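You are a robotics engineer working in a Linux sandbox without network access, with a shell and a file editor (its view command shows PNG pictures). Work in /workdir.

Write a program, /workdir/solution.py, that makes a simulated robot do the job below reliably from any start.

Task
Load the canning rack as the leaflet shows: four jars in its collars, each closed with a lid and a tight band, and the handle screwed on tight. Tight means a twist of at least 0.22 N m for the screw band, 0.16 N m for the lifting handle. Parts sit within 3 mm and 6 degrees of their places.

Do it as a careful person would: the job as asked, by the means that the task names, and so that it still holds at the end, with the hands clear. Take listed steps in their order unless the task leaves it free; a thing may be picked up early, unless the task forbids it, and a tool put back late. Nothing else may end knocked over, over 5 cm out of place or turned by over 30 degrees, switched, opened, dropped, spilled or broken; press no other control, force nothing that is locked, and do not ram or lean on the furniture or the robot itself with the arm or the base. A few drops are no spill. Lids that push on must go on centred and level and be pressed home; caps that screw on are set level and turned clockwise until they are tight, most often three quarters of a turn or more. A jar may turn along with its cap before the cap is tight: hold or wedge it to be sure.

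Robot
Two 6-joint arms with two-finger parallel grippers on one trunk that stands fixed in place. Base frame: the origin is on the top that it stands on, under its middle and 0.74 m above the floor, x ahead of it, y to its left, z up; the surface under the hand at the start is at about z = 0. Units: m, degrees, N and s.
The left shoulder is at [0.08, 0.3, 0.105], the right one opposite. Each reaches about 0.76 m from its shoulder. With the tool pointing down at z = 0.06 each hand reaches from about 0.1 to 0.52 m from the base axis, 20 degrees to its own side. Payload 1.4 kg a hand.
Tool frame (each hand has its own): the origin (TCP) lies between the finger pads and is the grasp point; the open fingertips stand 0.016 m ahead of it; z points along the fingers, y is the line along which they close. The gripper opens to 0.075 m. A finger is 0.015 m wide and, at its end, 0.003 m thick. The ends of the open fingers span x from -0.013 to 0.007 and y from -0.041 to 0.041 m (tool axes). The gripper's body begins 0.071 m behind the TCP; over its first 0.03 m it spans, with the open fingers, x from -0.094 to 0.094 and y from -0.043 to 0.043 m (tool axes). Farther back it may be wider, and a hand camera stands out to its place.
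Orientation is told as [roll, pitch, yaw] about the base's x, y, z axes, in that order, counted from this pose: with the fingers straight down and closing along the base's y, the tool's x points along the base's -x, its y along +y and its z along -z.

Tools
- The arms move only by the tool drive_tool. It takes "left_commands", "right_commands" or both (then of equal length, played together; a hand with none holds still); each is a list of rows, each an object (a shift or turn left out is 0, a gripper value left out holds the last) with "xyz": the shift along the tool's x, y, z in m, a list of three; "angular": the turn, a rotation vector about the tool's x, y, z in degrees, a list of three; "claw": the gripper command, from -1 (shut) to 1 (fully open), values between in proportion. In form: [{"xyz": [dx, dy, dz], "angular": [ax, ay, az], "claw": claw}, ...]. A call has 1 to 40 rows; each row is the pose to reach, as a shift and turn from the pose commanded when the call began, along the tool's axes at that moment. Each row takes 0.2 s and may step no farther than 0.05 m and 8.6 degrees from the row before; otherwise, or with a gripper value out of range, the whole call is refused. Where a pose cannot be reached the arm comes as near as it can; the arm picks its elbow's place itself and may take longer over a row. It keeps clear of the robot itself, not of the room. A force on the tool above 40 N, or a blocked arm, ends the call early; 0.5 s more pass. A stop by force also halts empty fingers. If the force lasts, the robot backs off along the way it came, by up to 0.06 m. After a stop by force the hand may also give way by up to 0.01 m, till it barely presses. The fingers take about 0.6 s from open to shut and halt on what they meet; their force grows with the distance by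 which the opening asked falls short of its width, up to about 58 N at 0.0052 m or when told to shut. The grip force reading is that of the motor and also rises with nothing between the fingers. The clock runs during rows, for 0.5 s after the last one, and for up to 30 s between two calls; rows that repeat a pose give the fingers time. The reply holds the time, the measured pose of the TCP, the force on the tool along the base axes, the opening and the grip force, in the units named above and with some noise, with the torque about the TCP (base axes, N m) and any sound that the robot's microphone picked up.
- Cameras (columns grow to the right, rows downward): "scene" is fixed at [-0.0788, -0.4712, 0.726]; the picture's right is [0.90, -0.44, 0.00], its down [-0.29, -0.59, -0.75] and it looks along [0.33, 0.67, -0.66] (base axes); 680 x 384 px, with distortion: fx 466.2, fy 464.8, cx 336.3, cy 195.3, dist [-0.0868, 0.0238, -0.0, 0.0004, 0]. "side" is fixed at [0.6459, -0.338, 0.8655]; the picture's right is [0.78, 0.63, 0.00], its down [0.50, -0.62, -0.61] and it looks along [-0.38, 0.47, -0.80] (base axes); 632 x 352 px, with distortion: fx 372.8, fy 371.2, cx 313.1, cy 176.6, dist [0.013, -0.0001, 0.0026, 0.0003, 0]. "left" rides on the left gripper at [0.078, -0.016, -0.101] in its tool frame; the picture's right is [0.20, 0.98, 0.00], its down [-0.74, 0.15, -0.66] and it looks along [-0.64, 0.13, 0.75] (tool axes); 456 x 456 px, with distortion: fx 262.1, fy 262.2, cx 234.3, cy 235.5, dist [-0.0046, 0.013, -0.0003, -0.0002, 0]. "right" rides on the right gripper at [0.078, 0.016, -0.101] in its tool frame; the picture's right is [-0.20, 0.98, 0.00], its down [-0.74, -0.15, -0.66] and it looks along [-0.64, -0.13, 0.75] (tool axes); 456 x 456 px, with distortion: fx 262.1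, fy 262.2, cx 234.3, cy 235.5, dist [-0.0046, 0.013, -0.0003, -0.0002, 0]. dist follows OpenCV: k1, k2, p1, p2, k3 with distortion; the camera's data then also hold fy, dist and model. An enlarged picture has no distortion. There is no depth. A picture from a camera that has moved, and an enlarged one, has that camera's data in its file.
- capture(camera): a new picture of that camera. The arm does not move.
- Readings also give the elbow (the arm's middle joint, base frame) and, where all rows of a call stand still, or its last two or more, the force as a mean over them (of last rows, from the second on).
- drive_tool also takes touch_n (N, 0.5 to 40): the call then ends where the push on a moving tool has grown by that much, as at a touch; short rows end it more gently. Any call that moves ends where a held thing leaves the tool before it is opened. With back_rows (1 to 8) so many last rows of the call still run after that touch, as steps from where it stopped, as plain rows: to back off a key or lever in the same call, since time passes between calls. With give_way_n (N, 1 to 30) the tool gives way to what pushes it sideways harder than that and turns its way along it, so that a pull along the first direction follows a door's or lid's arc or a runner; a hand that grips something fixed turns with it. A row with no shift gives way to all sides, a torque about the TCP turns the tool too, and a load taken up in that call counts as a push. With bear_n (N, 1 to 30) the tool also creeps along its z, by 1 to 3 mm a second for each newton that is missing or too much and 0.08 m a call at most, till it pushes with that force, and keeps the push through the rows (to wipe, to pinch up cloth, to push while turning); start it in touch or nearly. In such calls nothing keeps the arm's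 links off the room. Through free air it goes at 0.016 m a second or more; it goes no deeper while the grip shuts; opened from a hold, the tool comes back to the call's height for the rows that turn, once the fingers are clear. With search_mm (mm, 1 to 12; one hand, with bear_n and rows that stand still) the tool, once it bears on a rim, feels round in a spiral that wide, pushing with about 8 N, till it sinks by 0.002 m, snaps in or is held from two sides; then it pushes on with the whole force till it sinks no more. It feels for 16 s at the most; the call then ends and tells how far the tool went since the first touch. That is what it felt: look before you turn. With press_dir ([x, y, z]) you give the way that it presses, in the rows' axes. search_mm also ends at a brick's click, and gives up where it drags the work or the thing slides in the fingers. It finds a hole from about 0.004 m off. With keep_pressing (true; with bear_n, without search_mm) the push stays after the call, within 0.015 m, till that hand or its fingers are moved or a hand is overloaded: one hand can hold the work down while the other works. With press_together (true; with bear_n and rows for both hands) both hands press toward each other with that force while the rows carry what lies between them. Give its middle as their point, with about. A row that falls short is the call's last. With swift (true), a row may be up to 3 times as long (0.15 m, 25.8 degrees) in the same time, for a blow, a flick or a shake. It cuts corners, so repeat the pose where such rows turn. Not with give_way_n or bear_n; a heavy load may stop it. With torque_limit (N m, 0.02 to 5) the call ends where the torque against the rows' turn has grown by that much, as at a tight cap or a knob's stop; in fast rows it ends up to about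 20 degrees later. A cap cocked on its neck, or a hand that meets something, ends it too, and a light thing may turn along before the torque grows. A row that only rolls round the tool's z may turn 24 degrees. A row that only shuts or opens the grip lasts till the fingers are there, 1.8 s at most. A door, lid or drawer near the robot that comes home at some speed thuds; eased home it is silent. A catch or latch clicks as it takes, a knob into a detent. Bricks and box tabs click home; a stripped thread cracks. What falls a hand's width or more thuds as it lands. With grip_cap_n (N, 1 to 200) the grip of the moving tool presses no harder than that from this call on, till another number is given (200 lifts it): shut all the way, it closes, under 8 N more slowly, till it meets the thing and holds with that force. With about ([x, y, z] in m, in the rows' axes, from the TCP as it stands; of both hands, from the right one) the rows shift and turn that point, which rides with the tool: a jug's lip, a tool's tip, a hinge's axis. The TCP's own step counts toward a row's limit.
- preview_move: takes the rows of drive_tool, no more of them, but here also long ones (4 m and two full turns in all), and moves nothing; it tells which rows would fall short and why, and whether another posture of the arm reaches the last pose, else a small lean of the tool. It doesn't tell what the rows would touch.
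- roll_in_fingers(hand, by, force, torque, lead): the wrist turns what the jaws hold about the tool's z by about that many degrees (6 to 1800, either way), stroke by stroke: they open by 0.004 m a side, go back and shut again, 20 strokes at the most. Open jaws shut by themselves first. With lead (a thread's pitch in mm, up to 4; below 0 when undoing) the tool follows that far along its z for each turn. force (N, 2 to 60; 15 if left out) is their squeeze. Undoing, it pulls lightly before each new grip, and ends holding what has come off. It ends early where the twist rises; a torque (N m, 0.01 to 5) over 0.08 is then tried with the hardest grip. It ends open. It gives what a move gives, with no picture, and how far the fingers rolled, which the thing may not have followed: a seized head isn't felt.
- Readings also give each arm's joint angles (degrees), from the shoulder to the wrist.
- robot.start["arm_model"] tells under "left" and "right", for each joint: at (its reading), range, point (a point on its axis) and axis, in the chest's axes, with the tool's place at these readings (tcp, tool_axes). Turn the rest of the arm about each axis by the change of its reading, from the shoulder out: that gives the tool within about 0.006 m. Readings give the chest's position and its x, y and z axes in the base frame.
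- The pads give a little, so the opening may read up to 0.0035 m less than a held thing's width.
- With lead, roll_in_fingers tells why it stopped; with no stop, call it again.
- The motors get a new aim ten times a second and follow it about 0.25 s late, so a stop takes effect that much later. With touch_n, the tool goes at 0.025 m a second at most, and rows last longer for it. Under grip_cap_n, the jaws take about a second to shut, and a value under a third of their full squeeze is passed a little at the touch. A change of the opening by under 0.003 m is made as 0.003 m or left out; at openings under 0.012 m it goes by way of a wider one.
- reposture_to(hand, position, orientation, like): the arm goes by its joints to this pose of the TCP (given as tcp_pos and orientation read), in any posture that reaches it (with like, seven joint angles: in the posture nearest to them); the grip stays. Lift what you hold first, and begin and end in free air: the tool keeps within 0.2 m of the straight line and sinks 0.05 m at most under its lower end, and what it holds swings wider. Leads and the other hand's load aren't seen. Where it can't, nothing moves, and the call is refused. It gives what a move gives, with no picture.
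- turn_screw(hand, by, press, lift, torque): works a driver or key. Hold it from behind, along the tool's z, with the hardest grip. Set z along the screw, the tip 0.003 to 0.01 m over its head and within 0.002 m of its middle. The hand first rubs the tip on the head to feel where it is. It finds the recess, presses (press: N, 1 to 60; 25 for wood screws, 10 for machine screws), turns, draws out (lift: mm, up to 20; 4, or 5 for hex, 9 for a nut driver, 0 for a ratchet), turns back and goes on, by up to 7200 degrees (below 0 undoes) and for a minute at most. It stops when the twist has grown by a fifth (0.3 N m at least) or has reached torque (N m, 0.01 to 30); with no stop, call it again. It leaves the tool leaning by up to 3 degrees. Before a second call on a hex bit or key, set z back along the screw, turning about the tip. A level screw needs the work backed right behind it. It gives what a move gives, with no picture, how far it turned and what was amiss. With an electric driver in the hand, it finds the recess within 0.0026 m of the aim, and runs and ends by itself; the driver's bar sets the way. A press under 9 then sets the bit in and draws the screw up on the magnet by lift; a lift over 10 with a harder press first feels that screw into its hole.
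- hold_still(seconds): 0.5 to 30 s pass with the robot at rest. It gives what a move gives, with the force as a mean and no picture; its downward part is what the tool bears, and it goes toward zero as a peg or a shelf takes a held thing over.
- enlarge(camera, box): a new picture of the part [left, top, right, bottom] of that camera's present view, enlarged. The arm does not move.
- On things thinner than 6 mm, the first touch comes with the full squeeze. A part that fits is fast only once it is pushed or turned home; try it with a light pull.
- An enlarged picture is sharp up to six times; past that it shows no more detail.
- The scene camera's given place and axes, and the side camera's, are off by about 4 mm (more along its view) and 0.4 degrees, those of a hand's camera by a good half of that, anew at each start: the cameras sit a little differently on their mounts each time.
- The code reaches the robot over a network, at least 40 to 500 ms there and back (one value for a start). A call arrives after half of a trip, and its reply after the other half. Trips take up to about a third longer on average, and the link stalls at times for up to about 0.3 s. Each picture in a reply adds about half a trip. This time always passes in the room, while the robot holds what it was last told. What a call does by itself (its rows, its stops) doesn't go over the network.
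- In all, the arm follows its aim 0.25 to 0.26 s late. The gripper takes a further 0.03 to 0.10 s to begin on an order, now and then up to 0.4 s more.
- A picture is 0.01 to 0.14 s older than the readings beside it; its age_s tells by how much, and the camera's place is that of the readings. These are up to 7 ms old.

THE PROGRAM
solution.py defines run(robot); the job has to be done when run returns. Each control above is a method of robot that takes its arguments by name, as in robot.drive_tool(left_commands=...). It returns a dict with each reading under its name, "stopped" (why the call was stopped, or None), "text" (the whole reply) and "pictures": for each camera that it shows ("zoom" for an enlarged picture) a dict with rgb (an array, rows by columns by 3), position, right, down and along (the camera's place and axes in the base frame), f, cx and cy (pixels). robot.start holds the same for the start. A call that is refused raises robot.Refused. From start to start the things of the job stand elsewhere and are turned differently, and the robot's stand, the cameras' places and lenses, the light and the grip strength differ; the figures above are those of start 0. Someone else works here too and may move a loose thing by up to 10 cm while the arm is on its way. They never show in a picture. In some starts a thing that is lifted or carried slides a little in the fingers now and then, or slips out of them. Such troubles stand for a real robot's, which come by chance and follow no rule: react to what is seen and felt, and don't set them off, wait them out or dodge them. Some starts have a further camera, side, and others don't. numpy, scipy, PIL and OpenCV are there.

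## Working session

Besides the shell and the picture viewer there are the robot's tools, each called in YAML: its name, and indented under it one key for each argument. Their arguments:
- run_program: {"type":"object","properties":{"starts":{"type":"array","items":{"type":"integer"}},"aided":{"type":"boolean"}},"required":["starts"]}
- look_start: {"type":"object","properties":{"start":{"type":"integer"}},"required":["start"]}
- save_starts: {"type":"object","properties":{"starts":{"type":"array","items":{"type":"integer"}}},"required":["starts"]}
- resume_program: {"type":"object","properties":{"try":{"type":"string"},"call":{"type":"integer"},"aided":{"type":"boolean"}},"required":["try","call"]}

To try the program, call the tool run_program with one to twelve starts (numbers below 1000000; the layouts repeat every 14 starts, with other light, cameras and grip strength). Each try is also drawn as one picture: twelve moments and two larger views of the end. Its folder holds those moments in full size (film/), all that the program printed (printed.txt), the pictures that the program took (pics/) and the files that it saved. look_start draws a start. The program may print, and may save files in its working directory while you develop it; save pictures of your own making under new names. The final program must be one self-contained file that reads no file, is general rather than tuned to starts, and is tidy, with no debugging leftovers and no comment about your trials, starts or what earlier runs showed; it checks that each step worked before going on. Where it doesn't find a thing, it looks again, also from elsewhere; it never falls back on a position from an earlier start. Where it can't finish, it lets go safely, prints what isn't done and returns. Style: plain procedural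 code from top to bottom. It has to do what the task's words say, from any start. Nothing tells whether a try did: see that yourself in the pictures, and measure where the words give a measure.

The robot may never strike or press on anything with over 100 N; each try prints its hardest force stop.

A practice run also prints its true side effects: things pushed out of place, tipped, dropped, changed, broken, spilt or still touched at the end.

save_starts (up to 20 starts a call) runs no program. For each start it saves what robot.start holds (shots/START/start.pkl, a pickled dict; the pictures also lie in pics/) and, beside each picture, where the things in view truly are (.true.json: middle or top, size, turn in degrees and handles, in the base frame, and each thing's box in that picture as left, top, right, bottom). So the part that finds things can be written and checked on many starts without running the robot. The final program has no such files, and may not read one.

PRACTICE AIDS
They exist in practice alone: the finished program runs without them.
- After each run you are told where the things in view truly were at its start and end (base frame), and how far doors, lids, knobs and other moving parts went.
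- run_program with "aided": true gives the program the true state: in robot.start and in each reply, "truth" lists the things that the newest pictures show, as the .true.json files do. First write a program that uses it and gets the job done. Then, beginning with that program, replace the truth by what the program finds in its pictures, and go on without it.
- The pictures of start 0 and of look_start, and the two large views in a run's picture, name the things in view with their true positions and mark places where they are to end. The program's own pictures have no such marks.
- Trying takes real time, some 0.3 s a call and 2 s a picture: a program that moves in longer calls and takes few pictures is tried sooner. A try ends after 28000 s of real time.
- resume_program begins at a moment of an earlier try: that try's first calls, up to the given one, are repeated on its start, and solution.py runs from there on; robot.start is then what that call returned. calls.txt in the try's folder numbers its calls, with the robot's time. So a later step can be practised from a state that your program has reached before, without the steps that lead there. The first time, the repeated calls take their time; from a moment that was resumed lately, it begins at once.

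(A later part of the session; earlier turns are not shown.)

```bash
cd /workdir && cat src/p7b_pass.py src/p9_run.py src/p6_survey.py
```

```text
# ---------------------------------------------------------------- passing a part from hand to hand

def righted(part):
    """A part that may be upside down, told by its own foot and axis."""
    if not part["kind"].startswith("upturned"):
        return part
    kind = TURNED[part["kind"]]
    return {**part, "kind": kind, "place": part["place"] + part["axis"] * HEIGHT[kind], "axis": -part["axis"]}


def end_of(part):
    """The name of the grip that holds a part by its upper end."""
    return "knob" if part["kind"] == "handle" else part["kind"]


def end_grip(part, toward):
    """The pose whose fingers lie along a part's axis and hold its upper end, with the camera on the side toward."""
    grip = GRIPS[end_of(part)]
    y = unit(np.cross(-part["axis"], toward))
    axes = np.stack([np.cross(y, -part["axis"]), y, -part["axis"]], 1)
    return part["place"] + part["axis"] * grip["height"] - axes @ [-0.003, 0, min(grip["ahead"], 0.007)], axes


def end_grips(held):
    """The other hand's grips on a held part's upper end that keep clear of the holding hand, in that hand's frame."""
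    giving, taking = (np.concatenate([hand_balls(hand, GRIPS[grip]["opening"]) for hand in HANDS])
                      for grip in (held["grip"], end_of(held)))
    toward, spins = (-UP, [0, 35, -35, 70, -70]) if held["kind"] == "handle" else ([0, 1, 0], [0, 180])
    grips = [end_grip(held, end_grip(held, toward)[1] @ turn(UP * spin)[:, 0]) for spin in np.radians(spins)]
    return [grip for grip in grips if ball_gap(giving, np.c_[grip[0] + taking[:, :3] @ grip[1].T, taking[:, 3]]) > 0.008]


def backed(pose, by):
    return pose[0] - by * pose[1][:, 2], pose[1]


def meeting(world, giver, taker):
    """The two hands' poses for passing a part, where both arms have the most room."""
    held = righted(giver["held"])
    grips, balls = end_grips(held), hand_balls(taker["hand"], GRIPS[end_of(held)]["opening"])
    choices = []
    for x, y, z, heading, lean, twist, first in product((0.22, 0.3, 0.38), (-0.07, 0, 0.07), (0.2, 0.26), (30, 55, 80, 105),
                                                        (35, 55, 75, 95), range(60, 301, 30), grips[:1]):
        axes = tool_axes(-SIDE[taker["hand"]] * np.radians(heading), np.radians(lean)) @ turn(UP * np.radians(twist))
        pose = compose((np.array([x, y, z]), axes), invert(first))
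        room = joint_room(joints_for(giver, pose))
        for grip in grips * bool(room > 0.1):
            choices.append((min(room, joint_room(joints_for(taker, compose(pose, grip)))), pose, compose(pose, grip)))
    obstacles = [obstacles_for(world, arm, parked=True) for arm in (giver, taker)]

    def cost(choice):
        joints = [[joints_for(arm, backed(pose, by)) for by in (0, 0.06)] for arm, pose in zip((giver, taker), choice[1:])]
        giving, taking = arm_balls(giver, joints[0][0], tool_balls(giver)), arm_balls(taker, joints[1][0], balls)
        links = min(ball_gap(giving[-9:], taking), ball_gap(giving, taking[-9:]))
        lowest = min((each[:-8, 2] - each[:-8, 3]).min() for each in (giving, taking))
        return (crowding(world, obstacles[0], giving) + crowding(world, obstacles[1], taking) + 100 * max(0.03 - links, 0)
                + 100 * max(0.1 - lowest, 0) + 10 * max(0.4 - min(map(joint_room, joints[0] + joints[1])), 0))

    best = min(sorted(choices, key=lambda choice: -choice[0])[:80], key=cost, default=None)
    if best is None or cost(best) > 6:
        raise RuntimeError(f"the hands have no room to pass the {held['kind']}")
    return best[1:]


def hand_over(world, giver, taker):
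    """Pass the held part to the other hand, which takes its upper end. Returns whether that hand has it."""
    poses, end = meeting(world, giver, taker), end_of(righted(giver["held"]))
    grip = GRIPS[end]
    travel(world, giver, poses[0])
    for _ in range(3):
        if not holds(giver):
            let_slip(world, giver)
            return False
        part = righted(moved_part(tcp_pose(giver), giver["held"]))
        pose = end_grip(part, poses[1][1][:, 0])
        go_to(world, taker, backed(pose, 0.07), grip["opening"])
        slide(taker, backed(pose, 0.042))
        view = look_at(taker, part["place"] + grip["height"] * part["axis"], 0.045)
        seen = fit_part(view, {**part, "kind": end}, pose[1].T[:2], depth=end != "knob", doubt=0.01)
        part = {**seen, "kind": part["kind"]} if seen["score"] > 0.25 else part
        pose = end_grip(part, pose[1][:, 0])
        settle(taker, backed(pose, 0.042))
        if creep(taker, pose, pose[1][:, 2], 0) < 0.006:
            settle(taker, pose, 0.001, 2)
            set_fingers(taker, 0, grip_cap_n=grip["force"])
        if holds(taker, end):
            set_fingers(giver, GRIPS[giver["held"]["grip"]]["opening"] + 0.01)
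            giver["held"], taker["held"] = None, {**held_by(pose, part, end), "level": TOOL_DOWN}
            slide(giver, backed(tcp_pose(giver), 0.06))
            return True
        set_fingers(taker, grip["opening"])
        slide(taker, backed(pose, 0.07))
    set_aside(world, giver, giver)
    return False


def turn_over(world, giver):
    """Pass a part that was picked up upside down to the other hand, which sets it down the right way up."""
    taker = other_arm(world, giver)
    if hand_over(world, giver, taker):
        set_aside(world, taker, nearer_arm(world, world["rack"][0]))


# ---------------------------------------------------------------- the job

def make_world(robot):
    nothing = np.zeros(MAP_GRID.shape[:2])
    return {"arms": make_arms(robot), "rack": None, "calibrated": False, "views": [], "chroma": {}, "parts": [],
            "bare": nothing > 0, "to_tall": nothing, "to_low": nothing, "to_pot": nothing, "walls": (-1, 1), "failed": [],
            "load": ["collar"] * 4, "handle_on": False, "tight": set()}


def left_to_do(world):
    """What is not done yet, in the leaflet's order."""
    stack = ["collar", "jar", "lid", "band"]
    missing = [kind for kind in stack for top in world["load"] if stack.index(top) < stack.index(kind) and kind != "band"]
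    return missing + ["band"] * len({0, 1, 2, 3} - world["tight"]) + ["handle"] * ("handle" not in world["tight"])


def take_next_step(world):
    kind = left_to_do(world)[0]
    loose = [slot for slot, top in enumerate(world["load"]) if top == "band" and slot not in world["tight"]]
    if not world["calibrated"]:
        get_bearings(world)
    elif loose:
        screw_band(world, loose[0])
    elif kind == "handle":
        mount_handle(world)
    else:
        fill_slot(world, kind)


def free_hands(world):
    """Set down whatever is held, and draw both arms away from the work."""
    for arm in world["arms"].values():
        if arm["held"]:
            set_aside(world, arm, arm)
    for arm in world["arms"].values():
        park(world, arm)


def work(world, troubles):
    """Take step after step. Returns why the job cannot be finished, or None when it is done."""
    failures = 0
    for _ in range(60):
        try:
            if failures:
                free_hands(world)
            take_next_step(world)
            failures = 0
        except troubles as trouble:
            failures += 1
            if failures == 3:
                return str(trouble)
        if not left_to_do(world):
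            return None
    return "too many attempts failed"


def run(robot):
    world = make_world(robot)
    troubles = (RuntimeError, robot.Refused)
    reason = work(world, troubles)
    if reason:
        print(f"Not finished, as {reason}. Still to be fitted: {', '.join(left_to_do(world))}.")
    else:
        print("The rack is loaded: four jars with lids and tight bands, and the handle is tight.")
    try:
        free_hands(world)
    except troubles as trouble:
        print(f"The hands could not be drawn clear, as {trouble}.")


# ---------------------------------------------------------------- surveying the bench

def look_from(world, arm, pose):
    travel(world, arm, pose, OPENING)
    view = look(arm)
    world["views"].append(view)
    if world["calibrated"]:
        note_bench(world, view)
        note_parts(world, view)
    else:
        world["chroma"][arm["hand"]] = bench_chroma([each for each in world["views"] if each["hand"] == arm["hand"]])
        note_bench(world, view)
    draw_map(world)


def survey(world, arm, inner, outer):
    """Look from near the arm's base and from farther out, at these swings; outward only where there is room."""
    stances = [(swing, [(0.15, 0.16, 5)]) for swing in inner]
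    stances += [(swing, [(0.33 + min(swing + 45, 0) / 700, 0.17, 10), (0.28, 0.2, 20), (0.22, 0.22, 30)]) for swing in outer]
    for swing, choices in stances:
        poses = [stance(arm["hand"], swing, *choice) for choice in choices]
        poses = [pose for pose in poses if swing <= 0 or over_bench(world, arm, pose)]
        if poses:
            look_from(world, arm, poses[0])


def first_sight_of_rack(world):
    for view in world["views"]:
        seen = sight_rack(view, on_level(view, [[view["lens"][0, 2], view["lens"][1, 2] / 2]], 0)[0], 0.2)
        if seen:
            yield levelled(seen)


def get_bearings(world):
    """Find the rack, calibrate both arms on it, and map the bench and the loose parts."""
    for shift in (0, 12, -12):
        for arm in world["arms"].values():
            survey(world, arm, [], [shift, shift - 35, shift - 60])
            survey(world, arm, np.add([-75, -38, 0, 25, 50, 75, 100], shift), [])
        seen = list(first_sight_of_rack(world))
        if seen:
            world["rack"] = seen[-1]
            if calibrate(world):
                break
    else:
        raise RuntimeError("the rack was not found")
    world["calibrated"] = True
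    world["bare"][:] = False
    for view in world["views"]:
        arm = world["arms"][view["hand"]]
        view["pose"] = compose(true_pose(arm["hand"], arm["errors"], view["read"]), camera_mount(arm["hand"], arm["errors"]))
        note_bench(world, view)
    for view in world["views"]:
        note_parts(world, view)
    draw_map(world)
    touches = []
    for hand, arm in world["arms"].items():
        survey(world, arm, [], [30, 60, 90])
        touch = feel_bench(world, arm)
        touches += [(hand, touch)] if touch else []
    adopt_errors(world, touches)


def loose_parts(world, kind, count):
    """The likeliest loose parts of a kind, that many at most; the bench is searched again if there are none."""
    for arm, shift in [(arm, shift) for shift in (15, 0, 8) for arm in world["arms"].values()] + [(None, None)]:
        parts = sorted((part for part in world["parts"] if part["kind"].endswith(kind)), key=lambda part: -part["merit"])
        if parts or arm is None:
            return parts[:count]
        survey(world, arm, np.add([90, 55, 20, -15, -50, -85], shift), np.add([-65, -35, -5, 25, 55, 80], shift))


# ---------------------------------------------------------------- keeping track of the rack

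def rack_score(world, view, shifts, twists, slack):
    """How well the view bears out the tops in the four collars, with the rack shifted and twisted."""
    total = 0
    for slot, top in enumerate(world["load"]):
        arm = slot_foot(world, slot, top) - world["rack"][0]
        places = world["rack"][0] + shifts + arm + np.multiply.outer(twists, np.cross(UP, arm))
        total = total + outline_score(view, top, places, UP, slack) / 4
    return total


def track_rack(world, view):
    """Follow a small move of the rack. Returns whether it was seen."""
    def score(values, slack):
        return rack_score(world, view, values * [0.0015, 0.0015, 0], values[:, 2] * 0.015, slack)

    values, best = climb(score, 3, 2.0)
    if best > 0.2:
        world["rack"] = world["rack"][0] + values * [0.0015, 0.0015, 0], turn(UP * values[2] * 0.015) @ world["rack"][1]
    return best > 0.2


def track_stud(world, view):
    """Find the rack's middle exactly, from the holes round the stud. Returns whether they were seen."""
    place, axes = world["rack"]
    pixels = find_holes(view, place, 0.04)
    if len(pixels) < 4:
        return False
    offsets = ((on_level(view, pixels, PLATE_TOP) - place) @ axes)[:, :2] % HOLE_PITCH - HOLE_PITCH / 2
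    agreeing = max((np.linalg.norm(offsets - offset, axis=1) < 0.0015 for offset in offsets), key=sum)
    if agreeing.sum() >= 4:
        world["rack"] = place + axes[:, :2] @ offsets[agreeing].mean(0), axes
    return agreeing.sum() >= 4


def seek_rack(world, view):
    """Search the view widely for the rack with its load. Returns whether it was found."""
    step = 0.002
    grid = level_grid(world["rack"][0], 0.2, step)
    layers = {top: np.array([outline_score(view, top, row + UP * SEAT[top], UP, 2.0) for row in grid.reshape(67, -1, 3)])
              .reshape(grid.shape[:2]) for top in set(world["load"])}
    choices = []
    for twist in np.radians(np.arange(-44, 45, 2)):
        axes = turn(UP * twist) @ world["rack"][1]
        scores = np.sort([ndimage.shift(layers[top], -place[:2] / step, order=1)
                          for top, place in zip(world["load"], collar_places((np.zeros(3), axes)))], 0)
        best = np.unravel_index(scores.sum(0).argmax(), grid.shape[:2])
        choices.append((scores.sum(0)[best], scores[1][best], grid[best], axes))
    _, third_best, place, axes = max(choices, key=lambda choice: choice[0])
    if third_best < 0.25:
        return False
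    world["rack"] = place, axes
    track_rack(world, view)
    return True


def find_rack_again(world, arm):
    """Look for the rack from above, and from round about where it last stood. Returns the view that has it."""
    direction = bearing(arm["hand"], world["rack"][0])[0]
    for offset in np.r_[np.zeros((1, 3)), circle(0.07, 6)] @ turn(UP * direction).T:
        lean = np.radians(np.clip(140 * (bearing(arm["hand"], world["rack"][0] + offset)[1] - 0.22), 15, 45))
        height = 0.19 if world["handle_on"] or (arm["held"] and arm["held"]["kind"] == "handle") else 0.17
        travel(world, arm, within_reach(arm, looking_pose(arm, world["rack"][0] + offset, height, lean, 0, np.radians(15))))
        view = look(arm)
        if seek_rack(world, view):
            return view
    raise RuntimeError("the rack was lost from sight")
```

```bash
cd /workdir && cat src/p8_screw.py
```

```text
# ---------------------------------------------------------------- screwing

# For each thread: the grip, the opening between strokes, the TCP's height over the part's foot, and the pitch.
THREADS = {"band": {"grip": "band", "opening": 0.068, "height": 0.016, "pitch": 0.004},
           "handle": {"grip": "knob", "opening": 0.046, "height": 0.098, "pitch": 0.00125}}


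def turning_range(world, arm, centre, opening):
    """The yaws from and to which the upright hand can turn clockwise about a point in one stroke."""
    obstacles, balls = obstacles_for(world, arm, centre, parked=True), hand_balls(arm["hand"], opening)
    yaws = bearing(arm["hand"], centre)[0] + np.radians(np.arange(130, -131, -5))
    good = []
    for yaw in yaws:
        q = joints_for(arm, (centre, tool_axes(yaw)))
        near, _, _, hemmed = gaps(world, obstacles, arm_balls(arm, q, balls))
        good.append(joint_room(q) > 0.06 and near > 0.004 and hemmed > 0)
    labels, count = ndimage.label(good)
    run = yaws[labels == 1 + np.argmax(np.bincount(labels)[1:])] if count else yaws[:1]
    return run[0], run[-1]


def turner_for(world, centre, opening):
    """The arm with the longest stroke about a point, and that stroke's first and last yaw."""
    arm, first, last = max(((arm, *turning_range(world, arm, centre, opening)) for arm in world["arms"].values()),
                           key=lambda choice: choice[1] - choice[2] - bearing(choice[0]["hand"], centre)[1])
    if first - last < np.radians(35):
        raise RuntimeError("no hand has room to turn at the rack")
    return arm, first, last


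def yaw_now(arm):
    """The hand's yaw, counted so that it does not jump within the wrist's range."""
    position, axes = tcp_pose(arm)
    direction = bearing(arm["hand"], position)[0]
    return direction + wrap(np.arctan2(-axes[0, 1], axes[1, 1]) - direction)


def turn_about(arm, centre, yaw, step=7.0, **options):
    """Turn the hand about the vertical through centre to this yaw. Returns why it stopped, or None."""
    start, (position, axes) = read_pose(arm["reply"], arm["hand"]), tcp_pose(arm)
    angle = yaw - yaw_now(arm)
    spins = [turn(UP * each) for each in np.linspace(0, angle, min(int(abs(np.degrees(angle)) / step) + 2, 41))[1:]]
    poses = [(centre + spin @ (position - centre), spin @ axes) for spin in spins]
    return drive(arm, [row_to(start, forward(arm["hand"], joints_for(arm, pose))) for pose in poses], **options)


def pushing(arm, pose, force):
    """The pose to command so that the soft joints, held at this pose, push with that force."""
    q = joints_for(arm, pose)
    tip = forward(arm["hand"], q)[0]
    torques = np.array([(forward(arm["hand"], q + 1e-5 * joint)[0] - tip) @ force / 1e-5 for joint in np.eye(6)])
    return forward(arm["hand"], q + torques / JOINT_STIFFNESS)


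def wedge_and_turn(arm, angle):
    """Turn the gripped band while its jar is pressed down and wedged sideways in the collar.

    Returns in how many quarters of the turn the band bore a firm twist.
    """
    position, axes = tcp_pose(arm)

    def command(spin, side):
        turned = turn(-UP * spin) @ axes
        return pushing(arm, (position, turned), turned[:, 0] * side)

    drive(arm, [{}] * 6, bear_n=30)
    stages = [(0, 0)] + [(spin, 5) for spin in np.linspace(0, angle, 5)] + [(angle, 0)]
    twists = []
    for before, after in zip(stages, stages[1:]):
        rows = [row_to(command(*before), command(*stage)) for stage in np.linspace(before, after, 6)[1:]]
        if drive(arm, rows, bear_n=30 if after[1] else 15):
            break
        twists.append(reading(arm, "moment")[2])
    drive(arm, [{}] * 6, bear_n=2)
    return sum(twist > 0.15 for twist in twists[1:5])


def straddle(world, kind, foot_of):
    """Bring an open hand down round a part that was set on its thread; foot_of() tells where that is.

    Returns the arm, the first and last yaw of its stroke, and the part as seen.
    """
    thread = THREADS[kind]
    for _ in range(3):
        arm, first, last = turner_for(world, foot_of() + UP * thread["height"], thread["opening"])
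        above, hover = way_up(arm, (foot_of() + UP * thread["height"], tool_axes(first)), kind)
        travel(world, arm, hover, thread["opening"])
        seen = sight_on_thread(arm, upright(kind, foot_of()), True)
        if seen["score"] > 0.3:
            slide(arm, above or hover)
            lower(arm, (seen["place"] + UP * (thread["height"] + 0.002), tool_axes(first)), 0.025)
            return arm, first, last, seen
        find_rack_again(world, arm)
    raise RuntimeError(f"the {kind} is not to be seen on its thread")


def sight_on_thread(arm, part, from_afar=False):
    """The part on its thread as a new look has it; of a band close by, the height is measured too."""
    view = look_at(arm, part["place"] + UP * 0.9 * THREADS[part["kind"]]["height"], 0.045)
    if part["kind"] == "band":
        return fit_part(view, part, depth=not from_afar)
    return fit_knob(view, part, np.eye(3)[:2], 0.01 if from_afar else 0.004)


def screw_down(arm, first, last, part, turned=0.0):
    """Run a part down its thread stroke by stroke, tighten it, and leave it."""
    kind, thread = part["kind"], THREADS[part["kind"]]
    per_metre = 2 * np.pi / thread["pitch"]
    needed = THREAD_TRAVEL * per_metre + np.radians(80)
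    stopped, firm, tight = None, 0, False
    for _ in range(int(2 * needed / (first - last)) + 8):
        part = sight_on_thread(arm, part)
        height = part["place"][2] - SEAT[kind]
        if part["score"] < 0.25:
            break
        settle(arm, (part["place"] + UP * (thread["height"] + 0.002 - 0.6 * np.clip(height, 0, THREAD_TRAVEL)), tool_axes(first)))
        if kind == "band" and height > 0.002:  # the thread may take some turning to catch
            needed = max(needed, turned + height * per_metre + np.radians(130))
        seated = height < 0.0025 and (turned > needed or bool(stopped))
        set_fingers(arm, 0, grip_cap_n=200 if seated else 25)
        if not holds(arm, thread["grip"]):
            break
        start = yaw_now(arm)
        if seated and kind == "band":
            firm += wedge_and_turn(arm, min(first - last, np.radians(48)))
            tight = firm >= 3
        else:
            drive(arm, [{}] * 3, bear_n=12)
            if kind == "band":
                turn_about(arm, part["place"], max(last, first - max(needed + 0.2 - turned, 2)), bear_n=12)
            elif seated:
                tight = bool(turn_about(arm, part["place"], max(last, first - np.radians(80)), 2.5, bear_n=12, torque_limit=0.28))
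            else:
                stopped = turn_about(arm, part["place"], last, bear_n=12, torque_limit=0.16)
        stroke = start - yaw_now(arm)
        turned += stroke
        set_fingers(arm, thread["opening"])
        if tight:
            break
        turn_about(arm, part["place"], first, 7.8)
        part["place"] = at_height(part["place"], SEAT[kind] + max(height - stroke / per_metre, 0))
    set_fingers(arm, thread["opening"])
    rise(arm, kind)
    if not tight:
        raise RuntimeError(f"the {kind} would not screw down tight")


def screw_band(world, slot):
    screw_down(*straddle(world, "band", lambda: set_down_place(world, slot, "band")))
    world["tight"].add(slot)


# ---------------------------------------------------------------- the handle

def shaft_grip(world, arm, handle):
    """The least cost of gripping the lying handle by its shaft, and the pose for that."""
    obstacles = obstacles_for(world, arm, middle_of(handle), parked=True)
    along = unit(handle["axis"] * [1, 1, 0])
    fingers = hand_balls(arm["hand"], GRIPS["handle"]["width"])
    choices = [(np.inf, None)]
    for way, lean, tilt in product((0, 180), (0, 12, -12, 24, -24, 34), (0, 10, -10, 20, -20)):
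        axes = turn(along * np.radians(tilt)) @ tool_axes(np.arctan2(along[1], along[0]) + np.radians(way), np.radians(lean))
        pose = grip_pose(handle, axes)
        held = held_by(pose, handle)
        if ball_gap(fingers, part_balls(held)[[0, -1]]) > 0 and end_grips(held):
            choices.append((pose_cost(world, arm, obstacles, pose, held) + (lean / 25) ** 2 + (tilt / 14) ** 2, pose))
    return min(choices, key=lambda choice: choice[0])


def with_socket_at(arm, point, yaw):
    """The most upright pose that the arm reaches with the held handle's socket at a point, or None."""
    axes = turn(np.cross(tool_axes(yaw) @ arm["held"]["axis"], UP)) @ tool_axes(yaw)
    direction = bearing(arm["hand"], point)[0]
    leaning = [turn(lean * np.array([np.sin(direction), -np.cos(direction), 0])) @ axes for lean in np.radians(np.arange(0, 31, 2))]
    return next((pose for pose in ((point - each @ arm["held"]["place"], each) for each in leaning) if reaches(arm, pose, 0.05)), None)


def way_to_stud(arm, stud, yaws):
    """The poses down to the stud at the first of these yaws that allows them all, the last one upright."""
    for yaw in yaws:
        way = [with_socket_at(arm, at_height(stud, z), yaw) for z in (0.088, 0.075, 0.06, 0.045, 0.03, SEAT["handle"] + THREAD_TRAVEL)]
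        if all(way) and (way[-2][1] @ arm["held"]["axis"])[2] > 0.999:
            return way, yaw
    raise RuntimeError("the stud is out of reach")


def sits_on_stud(world, arm, pose):
    """Whether the held handle has sunk to this pose and its socket is seen right over the stud."""
    view = look_at(arm, world["rack"][0], 0.045)
    track_stud(world, view)
    seat = at_height(world["rack"][0], SEAT["handle"] + THREAD_TRAVEL)
    places = level_grid(seat, 0.01, 0.0005).reshape(-1, 3)
    scores = outline_score({**view, "held": None}, "socket", places, UP, 1.5)
    return tcp_pose(arm)[0][2] < pose[0][2] + 0.004 and scores.max() > 0.25 and apart(places[scores.argmax()], seat) < 0.0018


def put_on_stud(world, arm, first, last):
    """Set the handle, held by its knob, on the stud. Returns whether it sits there."""
    for _ in range(4):
        way, yaw = way_to_stud(arm, world["rack"][0], np.arange(first, last + 0.5, -0.2))
        if travel(world, arm, way[0]) or not holds(arm):
            break
        measure_held(arm)
        if not track_rack(world, look(arm)):
            find_rack_again(world, arm)
            continue
        way, yaw = way_to_stud(arm, world["rack"][0], np.arange(yaw, last + 0.5, -0.2))
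        follow(arm, [joints_for(arm, pose) for pose in way[:4]], 0.012)
        measure_held(arm)
        track_stud(world, look_at(arm, world["rack"][0], 0.045))
        way, yaw = way_to_stud(arm, world["rack"][0], np.arange(yaw, last + 0.5, -0.2))
        lower(arm, way[-1], 0.012)
        if holds(arm) and sits_on_stud(world, arm, way[-1]):
            return True
        if holds(arm) and feel_home(arm, way[-1]) < 0.004 and sits_on_stud(world, arm, way[-1]):
            return True
        follow(arm, [joints_for(arm, pose) for pose in [raised(tcp_pose(arm), 0.015)] + way[-3::-1]], 0.015)
    if holds(arm):
        set_aside(world, arm, other_arm(world, arm))
    else:
        let_slip(world, arm)
    return False


def mount_handle(world):
    """Do the next thing that brings the handle on to the stud and makes it tight."""
    thread = THREADS["handle"]
    if world["handle_on"]:
        screw_down(*straddle(world, "handle", lambda: at_height(world["rack"][0], SEAT["handle"] + THREAD_TRAVEL / 2)))
        world["tight"].add("handle")
        return
    handles = loose_parts(world, "handle", 1)
    if not handles:
        raise RuntimeError("the handle was not found")
    grips = {hand: shaft_grip(world, arm, handles[0]) for hand, arm in world["arms"].items()}
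    plans = []
    for taker in world["arms"].values():
        first, last = turning_range(world, taker, at_height(world["rack"][0], SEAT["handle"] + 0.104), thread["opening"])
        slowness = 8 / (first - last) if first - last > 1 else np.inf
        plans += [(grips[arm["hand"]][0] + slowness + DETOUR["handle"] * (arm is taker), arm, taker, first, last)
                  for arm in world["arms"].values()]
    cost, arm, taker, first, last = min(plans, key=lambda plan: plan[0])
    if cost > 2 * COSTLY:
        forget(world, handles[0])
        raise RuntimeError("the handle or the stud is out of reach")
    if not pick_up(world, arm, handles[0], grips[arm["hand"]][1]):
        return
    if arm is taker:
        set_aside(world, arm, other_arm(world, arm))
    elif hand_over(world, arm, taker) and put_on_stud(world, taker, first, last):
        handle = upright("handle", at_height(world["rack"][0], SEAT["handle"] + THREAD_TRAVEL - thread["pitch"] / 2))
        world["handle_on"], start = True, yaw_now(taker)
        drive(taker, [{}] * 3, bear_n=8)
        turn_about(taker, handle["place"], last, bear_n=8, torque_limit=0.16)
        taker["held"], turned = None, start - yaw_now(taker)
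        set_fingers(taker, thread["opening"])
        turn_about(taker, handle["place"], first, 7.8)
        screw_down(taker, first, last, handle, turned)
        world["tight"].add("handle")
```

```bash
cd /workdir && cat ed.py mk.sh exp_full.py && cat dev.py && cat t34.py && cat lib.py
```

```text
def sub(f,a,b):
    f='/workdir/'+f; s=open(f).read(); assert s.count(a)==1,(f,s.count(a),a); open(f,'w').write(s.replace(a,b))
def between(f,a,b,new):
    f='/workdir/'+f; s=open(f).read(); i=s.index(a); j=s.index(b,i) if b else len(s); open(f,'w').write(s[:i]+new+s[j:])
#!/bin/sh
# usage: mk.sh exp.py  -> dev build ; mk.sh -> final build
cd /workdir
if [ -n "$1" ]; then cat src/p*.py dev.py "$@" > solution.py; else cat src/p*.py > solution.py; fi
python3 -m py_compile solution.py
def main(robot):
    _run(robot)


# ================================================================ DEV ONLY
import pickle, time, os, traceback
np.set_printoptions(suppress=True,linewidth=250,precision=1)
_LOG=open('log.txt','a'); _ALL=open('all.txt','a'); D_ARMS={}
D={'calls':0,'truth':[],'T':None,'t':0,'depth':0,'n':0}
NAMES={'jar':'currant jelly jar','fallen jar':'currant jelly jar','lid':'sealing lid','band':'screw band','handle':'lifting handle','rack':'canning rack'}
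def log(*a):
    print(f"[{D['calls']:4d} {D['t']:6.1f}]"+'  '*D['depth'],*a,file=_LOG,flush=True)
def mm(p): return np.round(np.asarray(p,float)*1000,1)
class Spy:
    def __init__(s,robot): s.r=robot; s.start=robot.start; s.Refused=robot.Refused
    def __getattr__(s,n):
        f=getattr(s.r,n)
        def g(**k):
            D['calls']+=1
            if D['t']>D.get('limit',2600): raise KeyboardInterrupt('too long')
            r=f(**k)
            if r.get('truth') and n in('capture','enlarge'): D['truth']=r['truth']
            if 'time_s' in r: D['t']=r['time_s']
            if r.get('stopped') and not ('touch_n' in k and 'changed by as much' in r['stopped']): log('   STOP',{a:b for a,b in k.items() if 'commands' not in a and a!='press_dir'},r['stopped'][:150])
            if n=='drive_tool':
                for h in HANDS:
                    if h+'_commands' in k:
                        p=tcp_pose({**D_ARMS[h],'reply':r}) if h in D_ARMS else read_pose(r,h)
                        D.setdefault('mz',[]).append(r[h+'_moment'][2]); D['mz']=D['mz'][-9:]
                        head=r['text'].split('time_s')[0].replace('\n',' ')
                        print(f"[{D['calls']:4d} {D['t']:6.1f}]",h[0],len(k[h+'_commands']),mm(k[h+'_commands'][-1].get('xyz',[0,0,0])),'->',mm(p[0]),r[h+'_orientation'],'F',r[h+'_contact_force'],'M',r[h+'_moment'],'w',r[h+'_gripper_width'],{a:b for a,b in k.items() if 'commands' not in a and a!='press_dir'},head[:400],file=_ALL,flush=True)
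            snd=[(a,b) for a,b in r.items() if 'sound' in a and b]
            if snd: log('   SOUND',snd)
            return r
        return g
def tnear(kind,p):
    c=[t for t in D['truth'] if t['name']==NAMES[kind]]
    if not c or D['T'] is None: return None
    for t in c: t['c']=D['T'][0]+D['T'][1]@np.array(t['centre'])
    return min(c,key=lambda t:np.linalg.norm(t['c']-p))
def centre_of(part):
    k=part['kind']; return part['place']+part['axis']*(LENGTH.get(k) or HEIGHT.get(k,0))/2
def desc(part):
    if part is None: return 'None'
    part={**part,'kind':{'knob':'handle','socket':'handle'}.get(part['kind'],part['kind'])}
    c=centre_of(part); t=tnear(part['kind'],c) if part['kind'] in NAMES else None
    s=f"{part['kind']}@{mm(part['place'])} sc {part.get('score',0):.2f}"
    if part['axis'][2]<0.9999: s+=f" ax {np.round(part['axis'],3).tolist()}"
    if part['kind']=='stud':
        t=tnear('rack',c); return s+(f" err {mm(c-t['c'])[:2]}" if t else '')
    if t: s+=f" err {mm(c-t['c'])} tilt {t['tilt']} yaw {t['yaw']}"
    return s
def pdesc(arm,pose):
    return f"{arm['hand'][0]} {mm(pose[0])} q {np.round(np.degrees(joints_for(arm,pose)))} lean {np.degrees(np.arccos(np.clip(-pose[1][2,2],-1,1))):.0f}"
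def status(arm,tag=''):
    log(tag,pdesc(arm,tcp_pose(arm)),'F',reading(arm,'contact_force'),'M',reading(arm,'moment'),'w',reading(arm,'gripper_width'),'g',reading(arm,'grasp_force'))
def keep(name,view,**kw):
    os.makedirs('views',exist_ok=True); D['n']+=1
    v={k:x for k,x in view.items() if k not in('edges','mask')}; v['rgb']=v['rgb'].astype(np.uint8); v.update(kw); v['truth']=D['truth']; v['T']=D['T']
    pickle.dump(v,open(f"views/{D['calls']:04d}_{name}.pkl",'wb'))
def checkpoint(world):
    w={k:v for k,v in world.items() if k not in('arms','views')}; w['views']=[]
    w['arms']={h:{k:v for k,v in a.items() if k!='robot'} for h,a in world['arms'].items()}
    for k in('to_tall','to_low'): w[k]=w[k].astype(np.float32)
    os.makedirs('ckpt',exist_ok=True); pickle.dump((w,dict(D)),open(f"ckpt/{D['calls']}.pkl",'wb')); log('CKPT',D['calls'],world['load'])
def restore(robot,f):
    w,d=pickle.load(open(f,'rb')); D.update(d); D['depth']=0
    for a in w['arms'].values(): a['robot']=robot
    D_ARMS.update(w['arms'])
    return w
def wrap_fn(name,before=None,after=None):
    if name not in globals(): return
    f=globals()[name]
    def g(*a,**k):
        if before: before(*a,**k)
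        D['depth']+=1; t0=time.process_time()
        try: r=f(*a,**k)
        finally: D['depth']-=1
        D['cpu']=time.process_time()-t0
        if after: after(r,*a,**k)
        return r
    globals()[name]=g
def after_cal(r,world):
    rk=world['rack']; log('calibrated',r,mm(rk[0]),np.degrees(np.arctan2(rk[1][1,0],rk[1][0,0])))
    t=[t for t in D['truth'] if t['name']==NAMES['rack']]
    if t and r:
        t=t[0]; R=turn(UP*wrap(4*(np.arctan2(rk[1][1,0],rk[1][0,0])-np.radians(t['yaw'])))/4)
        R=np.eye(3) if np.abs(R[1,0])<0.012 else R
        D['T']=(rk[0]-R@at_height(t['centre'],0),R); log('frame',mm(D['T'][0]),np.degrees(R[1,0]))
def after_bear(r,world):
    for p in sorted(world['parts'],key=lambda p:p['kind']): log('  part',p['kind'],mm(p['place']),round(p['merit'],2))
wrap_fn('make_arms',None,lambda r,*a:D_ARMS.update(r))
wrap_fn('calibrate',None,after_cal)
wrap_fn('fit_errors',None,lambda r,s,k,*t:log('fit',list(s),mm(r[1][0]),round(r[2],2),[mm(e[8:14]).tolist() for e in r[0].values()] if len(s)==2 else ''))
wrap_fn('feel_bench',None,lambda r,w,a:log('feel_bench',a['hand'],r and mm(tip_height(true_pose(a['hand'],a['errors'],r),OPENING))))
wrap_fn('get_bearings',None,after_bear)
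wrap_fn('next_errand',lambda w,*a:checkpoint(w),lambda r,*a:log('errand',r[0]['kind'],mm(r[0]['place']),pdesc(r[1],r[2]),'slot',r[3],f"cpu {D['cpu']:.1f}"))
wrap_fn('pick_up',None,lambda r,w,arm,*a:status(arm,f'pick_up {r}'))
wrap_fn('put_in_slot',None,lambda r,w,arm,*a:log('put_in_slot',r))
wrap_fn('stand_up',lambda w,j:(checkpoint(w),log('stand_up',desc(j))))
wrap_fn('set_aside',lambda *a:log('set_aside'))
wrap_fn('let_slip',lambda w,arm:status(arm,'let_slip'))
wrap_fn('find_rack_again',lambda *a:log('find_rack_again'),lambda r,w,a:log('rack',mm(w['rack'][0])))
wrap_fn('track_rack',None,lambda r,w,v:log('track_rack',mm(w['rack'][0]),(lambda t:mm(w['rack'][0]-t['c'])[:2] if t else '')(tnear('rack',w['rack'][0]))))
wrap_fn('track_stud',None,lambda r,w,v:(log('track_stud',r,mm(w['rack'][0]),(lambda t:mm(w['rack'][0]-t['c'])[:2] if t else '')(tnear('rack',w['rack'][0]))),keep('stud',v,rack=w['rack'])))
wrap_fn('sits_on_stud',None,lambda r,*a:log('sits_on_stud',r,[(t['centre'],t['tilt']) for t in D['truth'] if 'lifting' in t['name'] or 'rack' in t['name']]))
wrap_fn('sits_in_slot',None,lambda r,*a:log('sits',r))
wrap_fn('measure_held',lambda arm:log('held',mm(arm['held']['place'])),lambda r,arm:log('held',mm(arm['held']['place'])))
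wrap_fn('lower',lambda arm,pose,*c:log('lower to',pdesc(arm,pose)),lambda r,arm,*a:status(arm,f'left {r*1000:.1f}'))
wrap_fn('settle',None,lambda r,arm,*a,**k:r>0.0012 and log('settle left',mm(r)))
wrap_fn('screw_band',lambda w,*a:checkpoint(w))
wrap_fn('turner_for',None,lambda r,*a:log('turner',r[0]['hand'],np.degrees(r[1:])))
wrap_fn('turn_about',None,lambda r,arm,*a,**k:status(arm,'turned'))
wrap_fn('wedge_and_turn',lambda *a:D.update(mz=[]),lambda r,arm,*a:status(arm,f'wedge {r} {D["mz"][2:6]}'))
wrap_fn('feel_home',None,lambda r,arm,*a:(status(arm,f'feel_home {r*1000:.1f}'),log(arm['reply']['text'][:400].replace('\n',' | ')) if D.get('text') else 0))
wrap_fn('mount_handle',lambda w:checkpoint(w))
wrap_fn('shaft_grip',None,lambda r,w,arm,h:log('shaft_grip',round(r[0],2),pdesc(arm,r[1]) if r[1] else None))
wrap_fn('meeting',None,lambda r,w,g,t:log('meeting',r and (pdesc(g,r[0]),pdesc(t,r[1])),f"cpu {D['cpu']:.1f}"))
wrap_fn('hand_over',None,lambda r,w,g,t:(status(t,f'hand_over {r}'),checkpoint(w)))
wrap_fn('put_on_stud',None,lambda r,w,a,*x:status(a,f'put_on_stud {r}'))
wrap_fn('screw_down',None,lambda r,a,*x:log('screwed down'))
_step=take_next_step
def take_next_step(world):
    try: _step(world)
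    except Exception: log(traceback.format_exc()[-600:]); raise
wrap_fn('loose_parts',lambda w,k,c:any(p['kind'].endswith(k) for p in w['parts']) or log('SEARCH',k))
def after_fit(r,view,part,*a,**k):
    if view['lens'][0,0]>290: log('fit',desc(r),'moved',mm(r['place']-part['place'])); keep('fit',view,guess=part,part=r)
wrap_fn('fit_part',None,after_fit)
wrap_fn('note_parts',None,lambda r,w,v:keep('note',v,parts=[dict(p) for p in w['parts']]) if D.get('notes') else None)
_run=run
def run(robot):
    try: main(Spy(robot))
    except (Exception,KeyboardInterrupt) as e:
        log(traceback.format_exc()[-1500:]); print('EXC',repr(e))
    log('END')
from lib import *
import time
from multiprocessing import Pool
NAME={'jar':'currant jelly jar','lid':'sealing lid','band':'screw band','handle':'lifting handle'}
def centre(p): return p['place']+p['axis']*(.055 if p['kind']=='handle' else 0)
def job(f):
    D=load(f); B={h:bench_chroma([v for v in D['views'] if v['hand']==h]) for h in HANDS}; out=[]
    T=[t for v in D['views']+D['close'] for t in v['truth']]; t0=time.time()
    for i,v in enumerate(D['views']+D['close']):
        if v.get('zoom'): continue
        c=colours_of(v,B[v['hand']])
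        for p in find_round_parts(v,c)+find_handle(v,c):
            t=min([t for t in T if t['name']==NAME[p['kind']]],key=lambda t:np.hypot(*(t['c']-centre(p))[:2]))
            d=centre(p)-v['pose'][0]
            out.append(dict(p,f=f,i=i,close=i>=len(D['views']),err=np.hypot(*(t['c']-centre(p))[:2]),t=tuple(t['centre']),off=np.degrees(np.arctan2(np.hypot(*d[:2]),-d[2]))))
    return out,(time.time()-t0)/33
if __name__=='__main__':
    R=Pool(os.cpu_count()).map(job,FILES) if (os:=__import__('os')) else 0
    print([round(r[1],1) for r in R]); O=sum([r[0] for r in R],[]); pickle.dump(O,open('tmp/det.pkl','wb'))
    for k in NAME:
        good=[o for o in O if o['kind']==k and o['err']<0.012]; bad=[o for o in O if o['kind']==k and o['err']>=0.012]
        best={}
        for o in good:
            if not o['close']: key=(o['f'],tuple(np.round(np.array(o['t'][:2])/.02))); best[key]=max(best.get(key,0),o['score'])
        print(k,'survey things',len(best),'lowest best',np.sort(list(best.values()))[:8].round(2),'close',len([o for o in good if o['close']]),'err50/90/max',np.percentile([o['err']*1000 for o in good],[50,90,100]).round(1))
        print('   false',len(bad),np.sort([o['score'] for o in bad])[::-1][:14].round(2))
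import glob,pickle,json,sys
for f in sorted(glob.glob('/workdir/src/p*.py')): exec(open(f).read())
np.set_printoptions(suppress=True,linewidth=200,precision=3)
def bgr(v,s=1):
    im=np.ascontiguousarray(np.clip(v['rgb'],0,255).astype(np.uint8)[...,::-1])
    return cv2.resize(im,None,fx=s,fy=s,interpolation=cv2.INTER_CUBIC) if s!=1 else im
def draw(im,v,pts,col=(0,255,0),s=1,closed=False,t=1):
    u=(project(v,np.asarray(pts,float))+0.5)*s-0.5
    cv2.polylines(im,[np.round(u*16).astype(np.int32)],closed,col,t,cv2.LINE_AA,4)
def tile(ims,cols):
    h=max(i.shape[0] for i in ims); w=max(i.shape[1] for i in ims); rows=(len(ims)+cols-1)//cols
    out=np.zeros((rows*h,cols*w,3),np.uint8)
    for k,i in enumerate(ims): out[k//cols*h:k//cols*h+i.shape[0],k%cols*w:k%cols*w+i.shape[1]]=i
    return out
def label(im,s,p=(3,14),col=(0,255,255)): cv2.putText(im,s,p,0,0.45,col,1,cv2.LINE_AA); return im
def load(f):
    """survey data with calibrated poses and truth mapped into the calibrated frame"""
    D=pickle.load(open(f,'rb')); C=pickle.load(open('/workdir/tmp/cal.pkl','rb'))
    if f in C: D.update(C[f])
    else:
        t=D['rack_truth']; r=D['rack']; R=turn(UP*wrap(4*(np.arctan2(r[1][1,0],r[1][0,0])-np.radians(t['yaw'])))/4); D['T']=(r[0]-R@at_height(t['centre'],0),R)
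    R=D['T'][1]
    for v in D['views']+D['close']:
        h=v['hand']; e=D['errors'][h]; v['rgb']=v['rgb'].astype(np.float32); v['raw']=v['pose']; v.setdefault('held',None); v.setdefault('opening',0.075)
        v['pose']=compose(true_pose(h,e,v['read']),camera_mount(h,e))
        for x in v['truth']: x['c']=D['T'][0]+R@np.array(x['centre'])
        if 'aim' in v:
            c=[x for x in v['truth'] if x['name']==v['tag']]
            v['it']=min(c,key=lambda x:np.linalg.norm(np.array(x['centre'])-v['aim'])) if c else None
    return D
FILES=list(pickle.load(open('/workdir/tmp/cal.pkl','rb')))
def run_views(d,ck=None):
    """calibrated whole-picture hand views of a run"""
    from PIL import Image
    f=sorted(glob.glob(f'/workdir/runs/{d}/ckpt/*.pkl'),key=lambda f:int(f.split('/')[-1][:-4]))[0]
    w,D=pickle.load(open(f,'rb')); out=[]
    for f in sorted(glob.glob(f'/workdir/runs/{d}/pics/*_left.png')+glob.glob(f'/workdir/runs/{d}/pics/*_right.png'),key=lambda f:int(f.split('/')[-1].split('_')[0])):
        h=f.split('_')[-1][:-4]; j=json.load(open(f[:-3]+'json')); j['rgb']=np.array(Image.open(f).convert('RGB'))
        v=fixed_view(j); read=compose(v['pose'],invert(camera_mount(h,np.zeros(17)))); e=w['arms'][h]['errors']
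        v.update(pose=compose(true_pose(h,e,read),camera_mount(h,e)),hand=h,read=read,opening=0.075,held=None,name=d+':'+f.split('/')[-1][:-4]); out.append(v)
    return w,D,out
def fit_views(kind,dirs,held=None):
    out=[]
    for d in dirs:
        for f in sorted(glob.glob(f'/workdir/runs/{d}/views/*_fit.pkl')):
            v=pickle.load(open(f,'rb'))
            if v['part']['kind']!=kind: continue
            v.setdefault('held',None); v['rgb']=v['rgb'].astype(np.float32); v['name']=f.split('/')[3][4:]+':'+f.split('/')[-1][:4].lstrip('0')
            inhand=v['guess']['place'][2]>0.075
            if held is not None and inhand!=held: continue
            nm={'jar':'currant jelly jar','lid':'sealing lid','band':'screw band'}.get(kind)
            c=[t for t in v['truth'] if t['name']==nm]
            if c and v['T']:
                for t in c: t['c']=v['T'][0]+v['T'][1]@np.array(t['centre'])
                v['it']=min(c,key=lambda t:np.linalg.norm(t['c']-v['guess']['place']-UP*HEIGHT[kind]/2))
            out.append(v)
    return out
def show(v,p,size=420,col=(0,255,0),im=None,txt=None):
    s=size/v['rgb'].shape[0]
    if im is None: im=cv2.resize(bgr(v),None,fx=s,fy=s,interpolation=cv2.INTER_CUBIC)
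    if p is not None:
        pts,_=outline(p['kind'],p['place'],p['axis'],v['pose'][0])
        for u in (project(v,pts)+0.5)*s-0.5: cv2.circle(im,tuple(int(x*16) for x in u),20,col,-1,cv2.LINE_AA,4)
    return label(im,txt if txt is not None else f"{v.get('name','')} {p.get('score',0) if p else 0:.2f}")
R36=['030_start3','030_start5','036_start6','036_start7','036_start9','036_start11']
```

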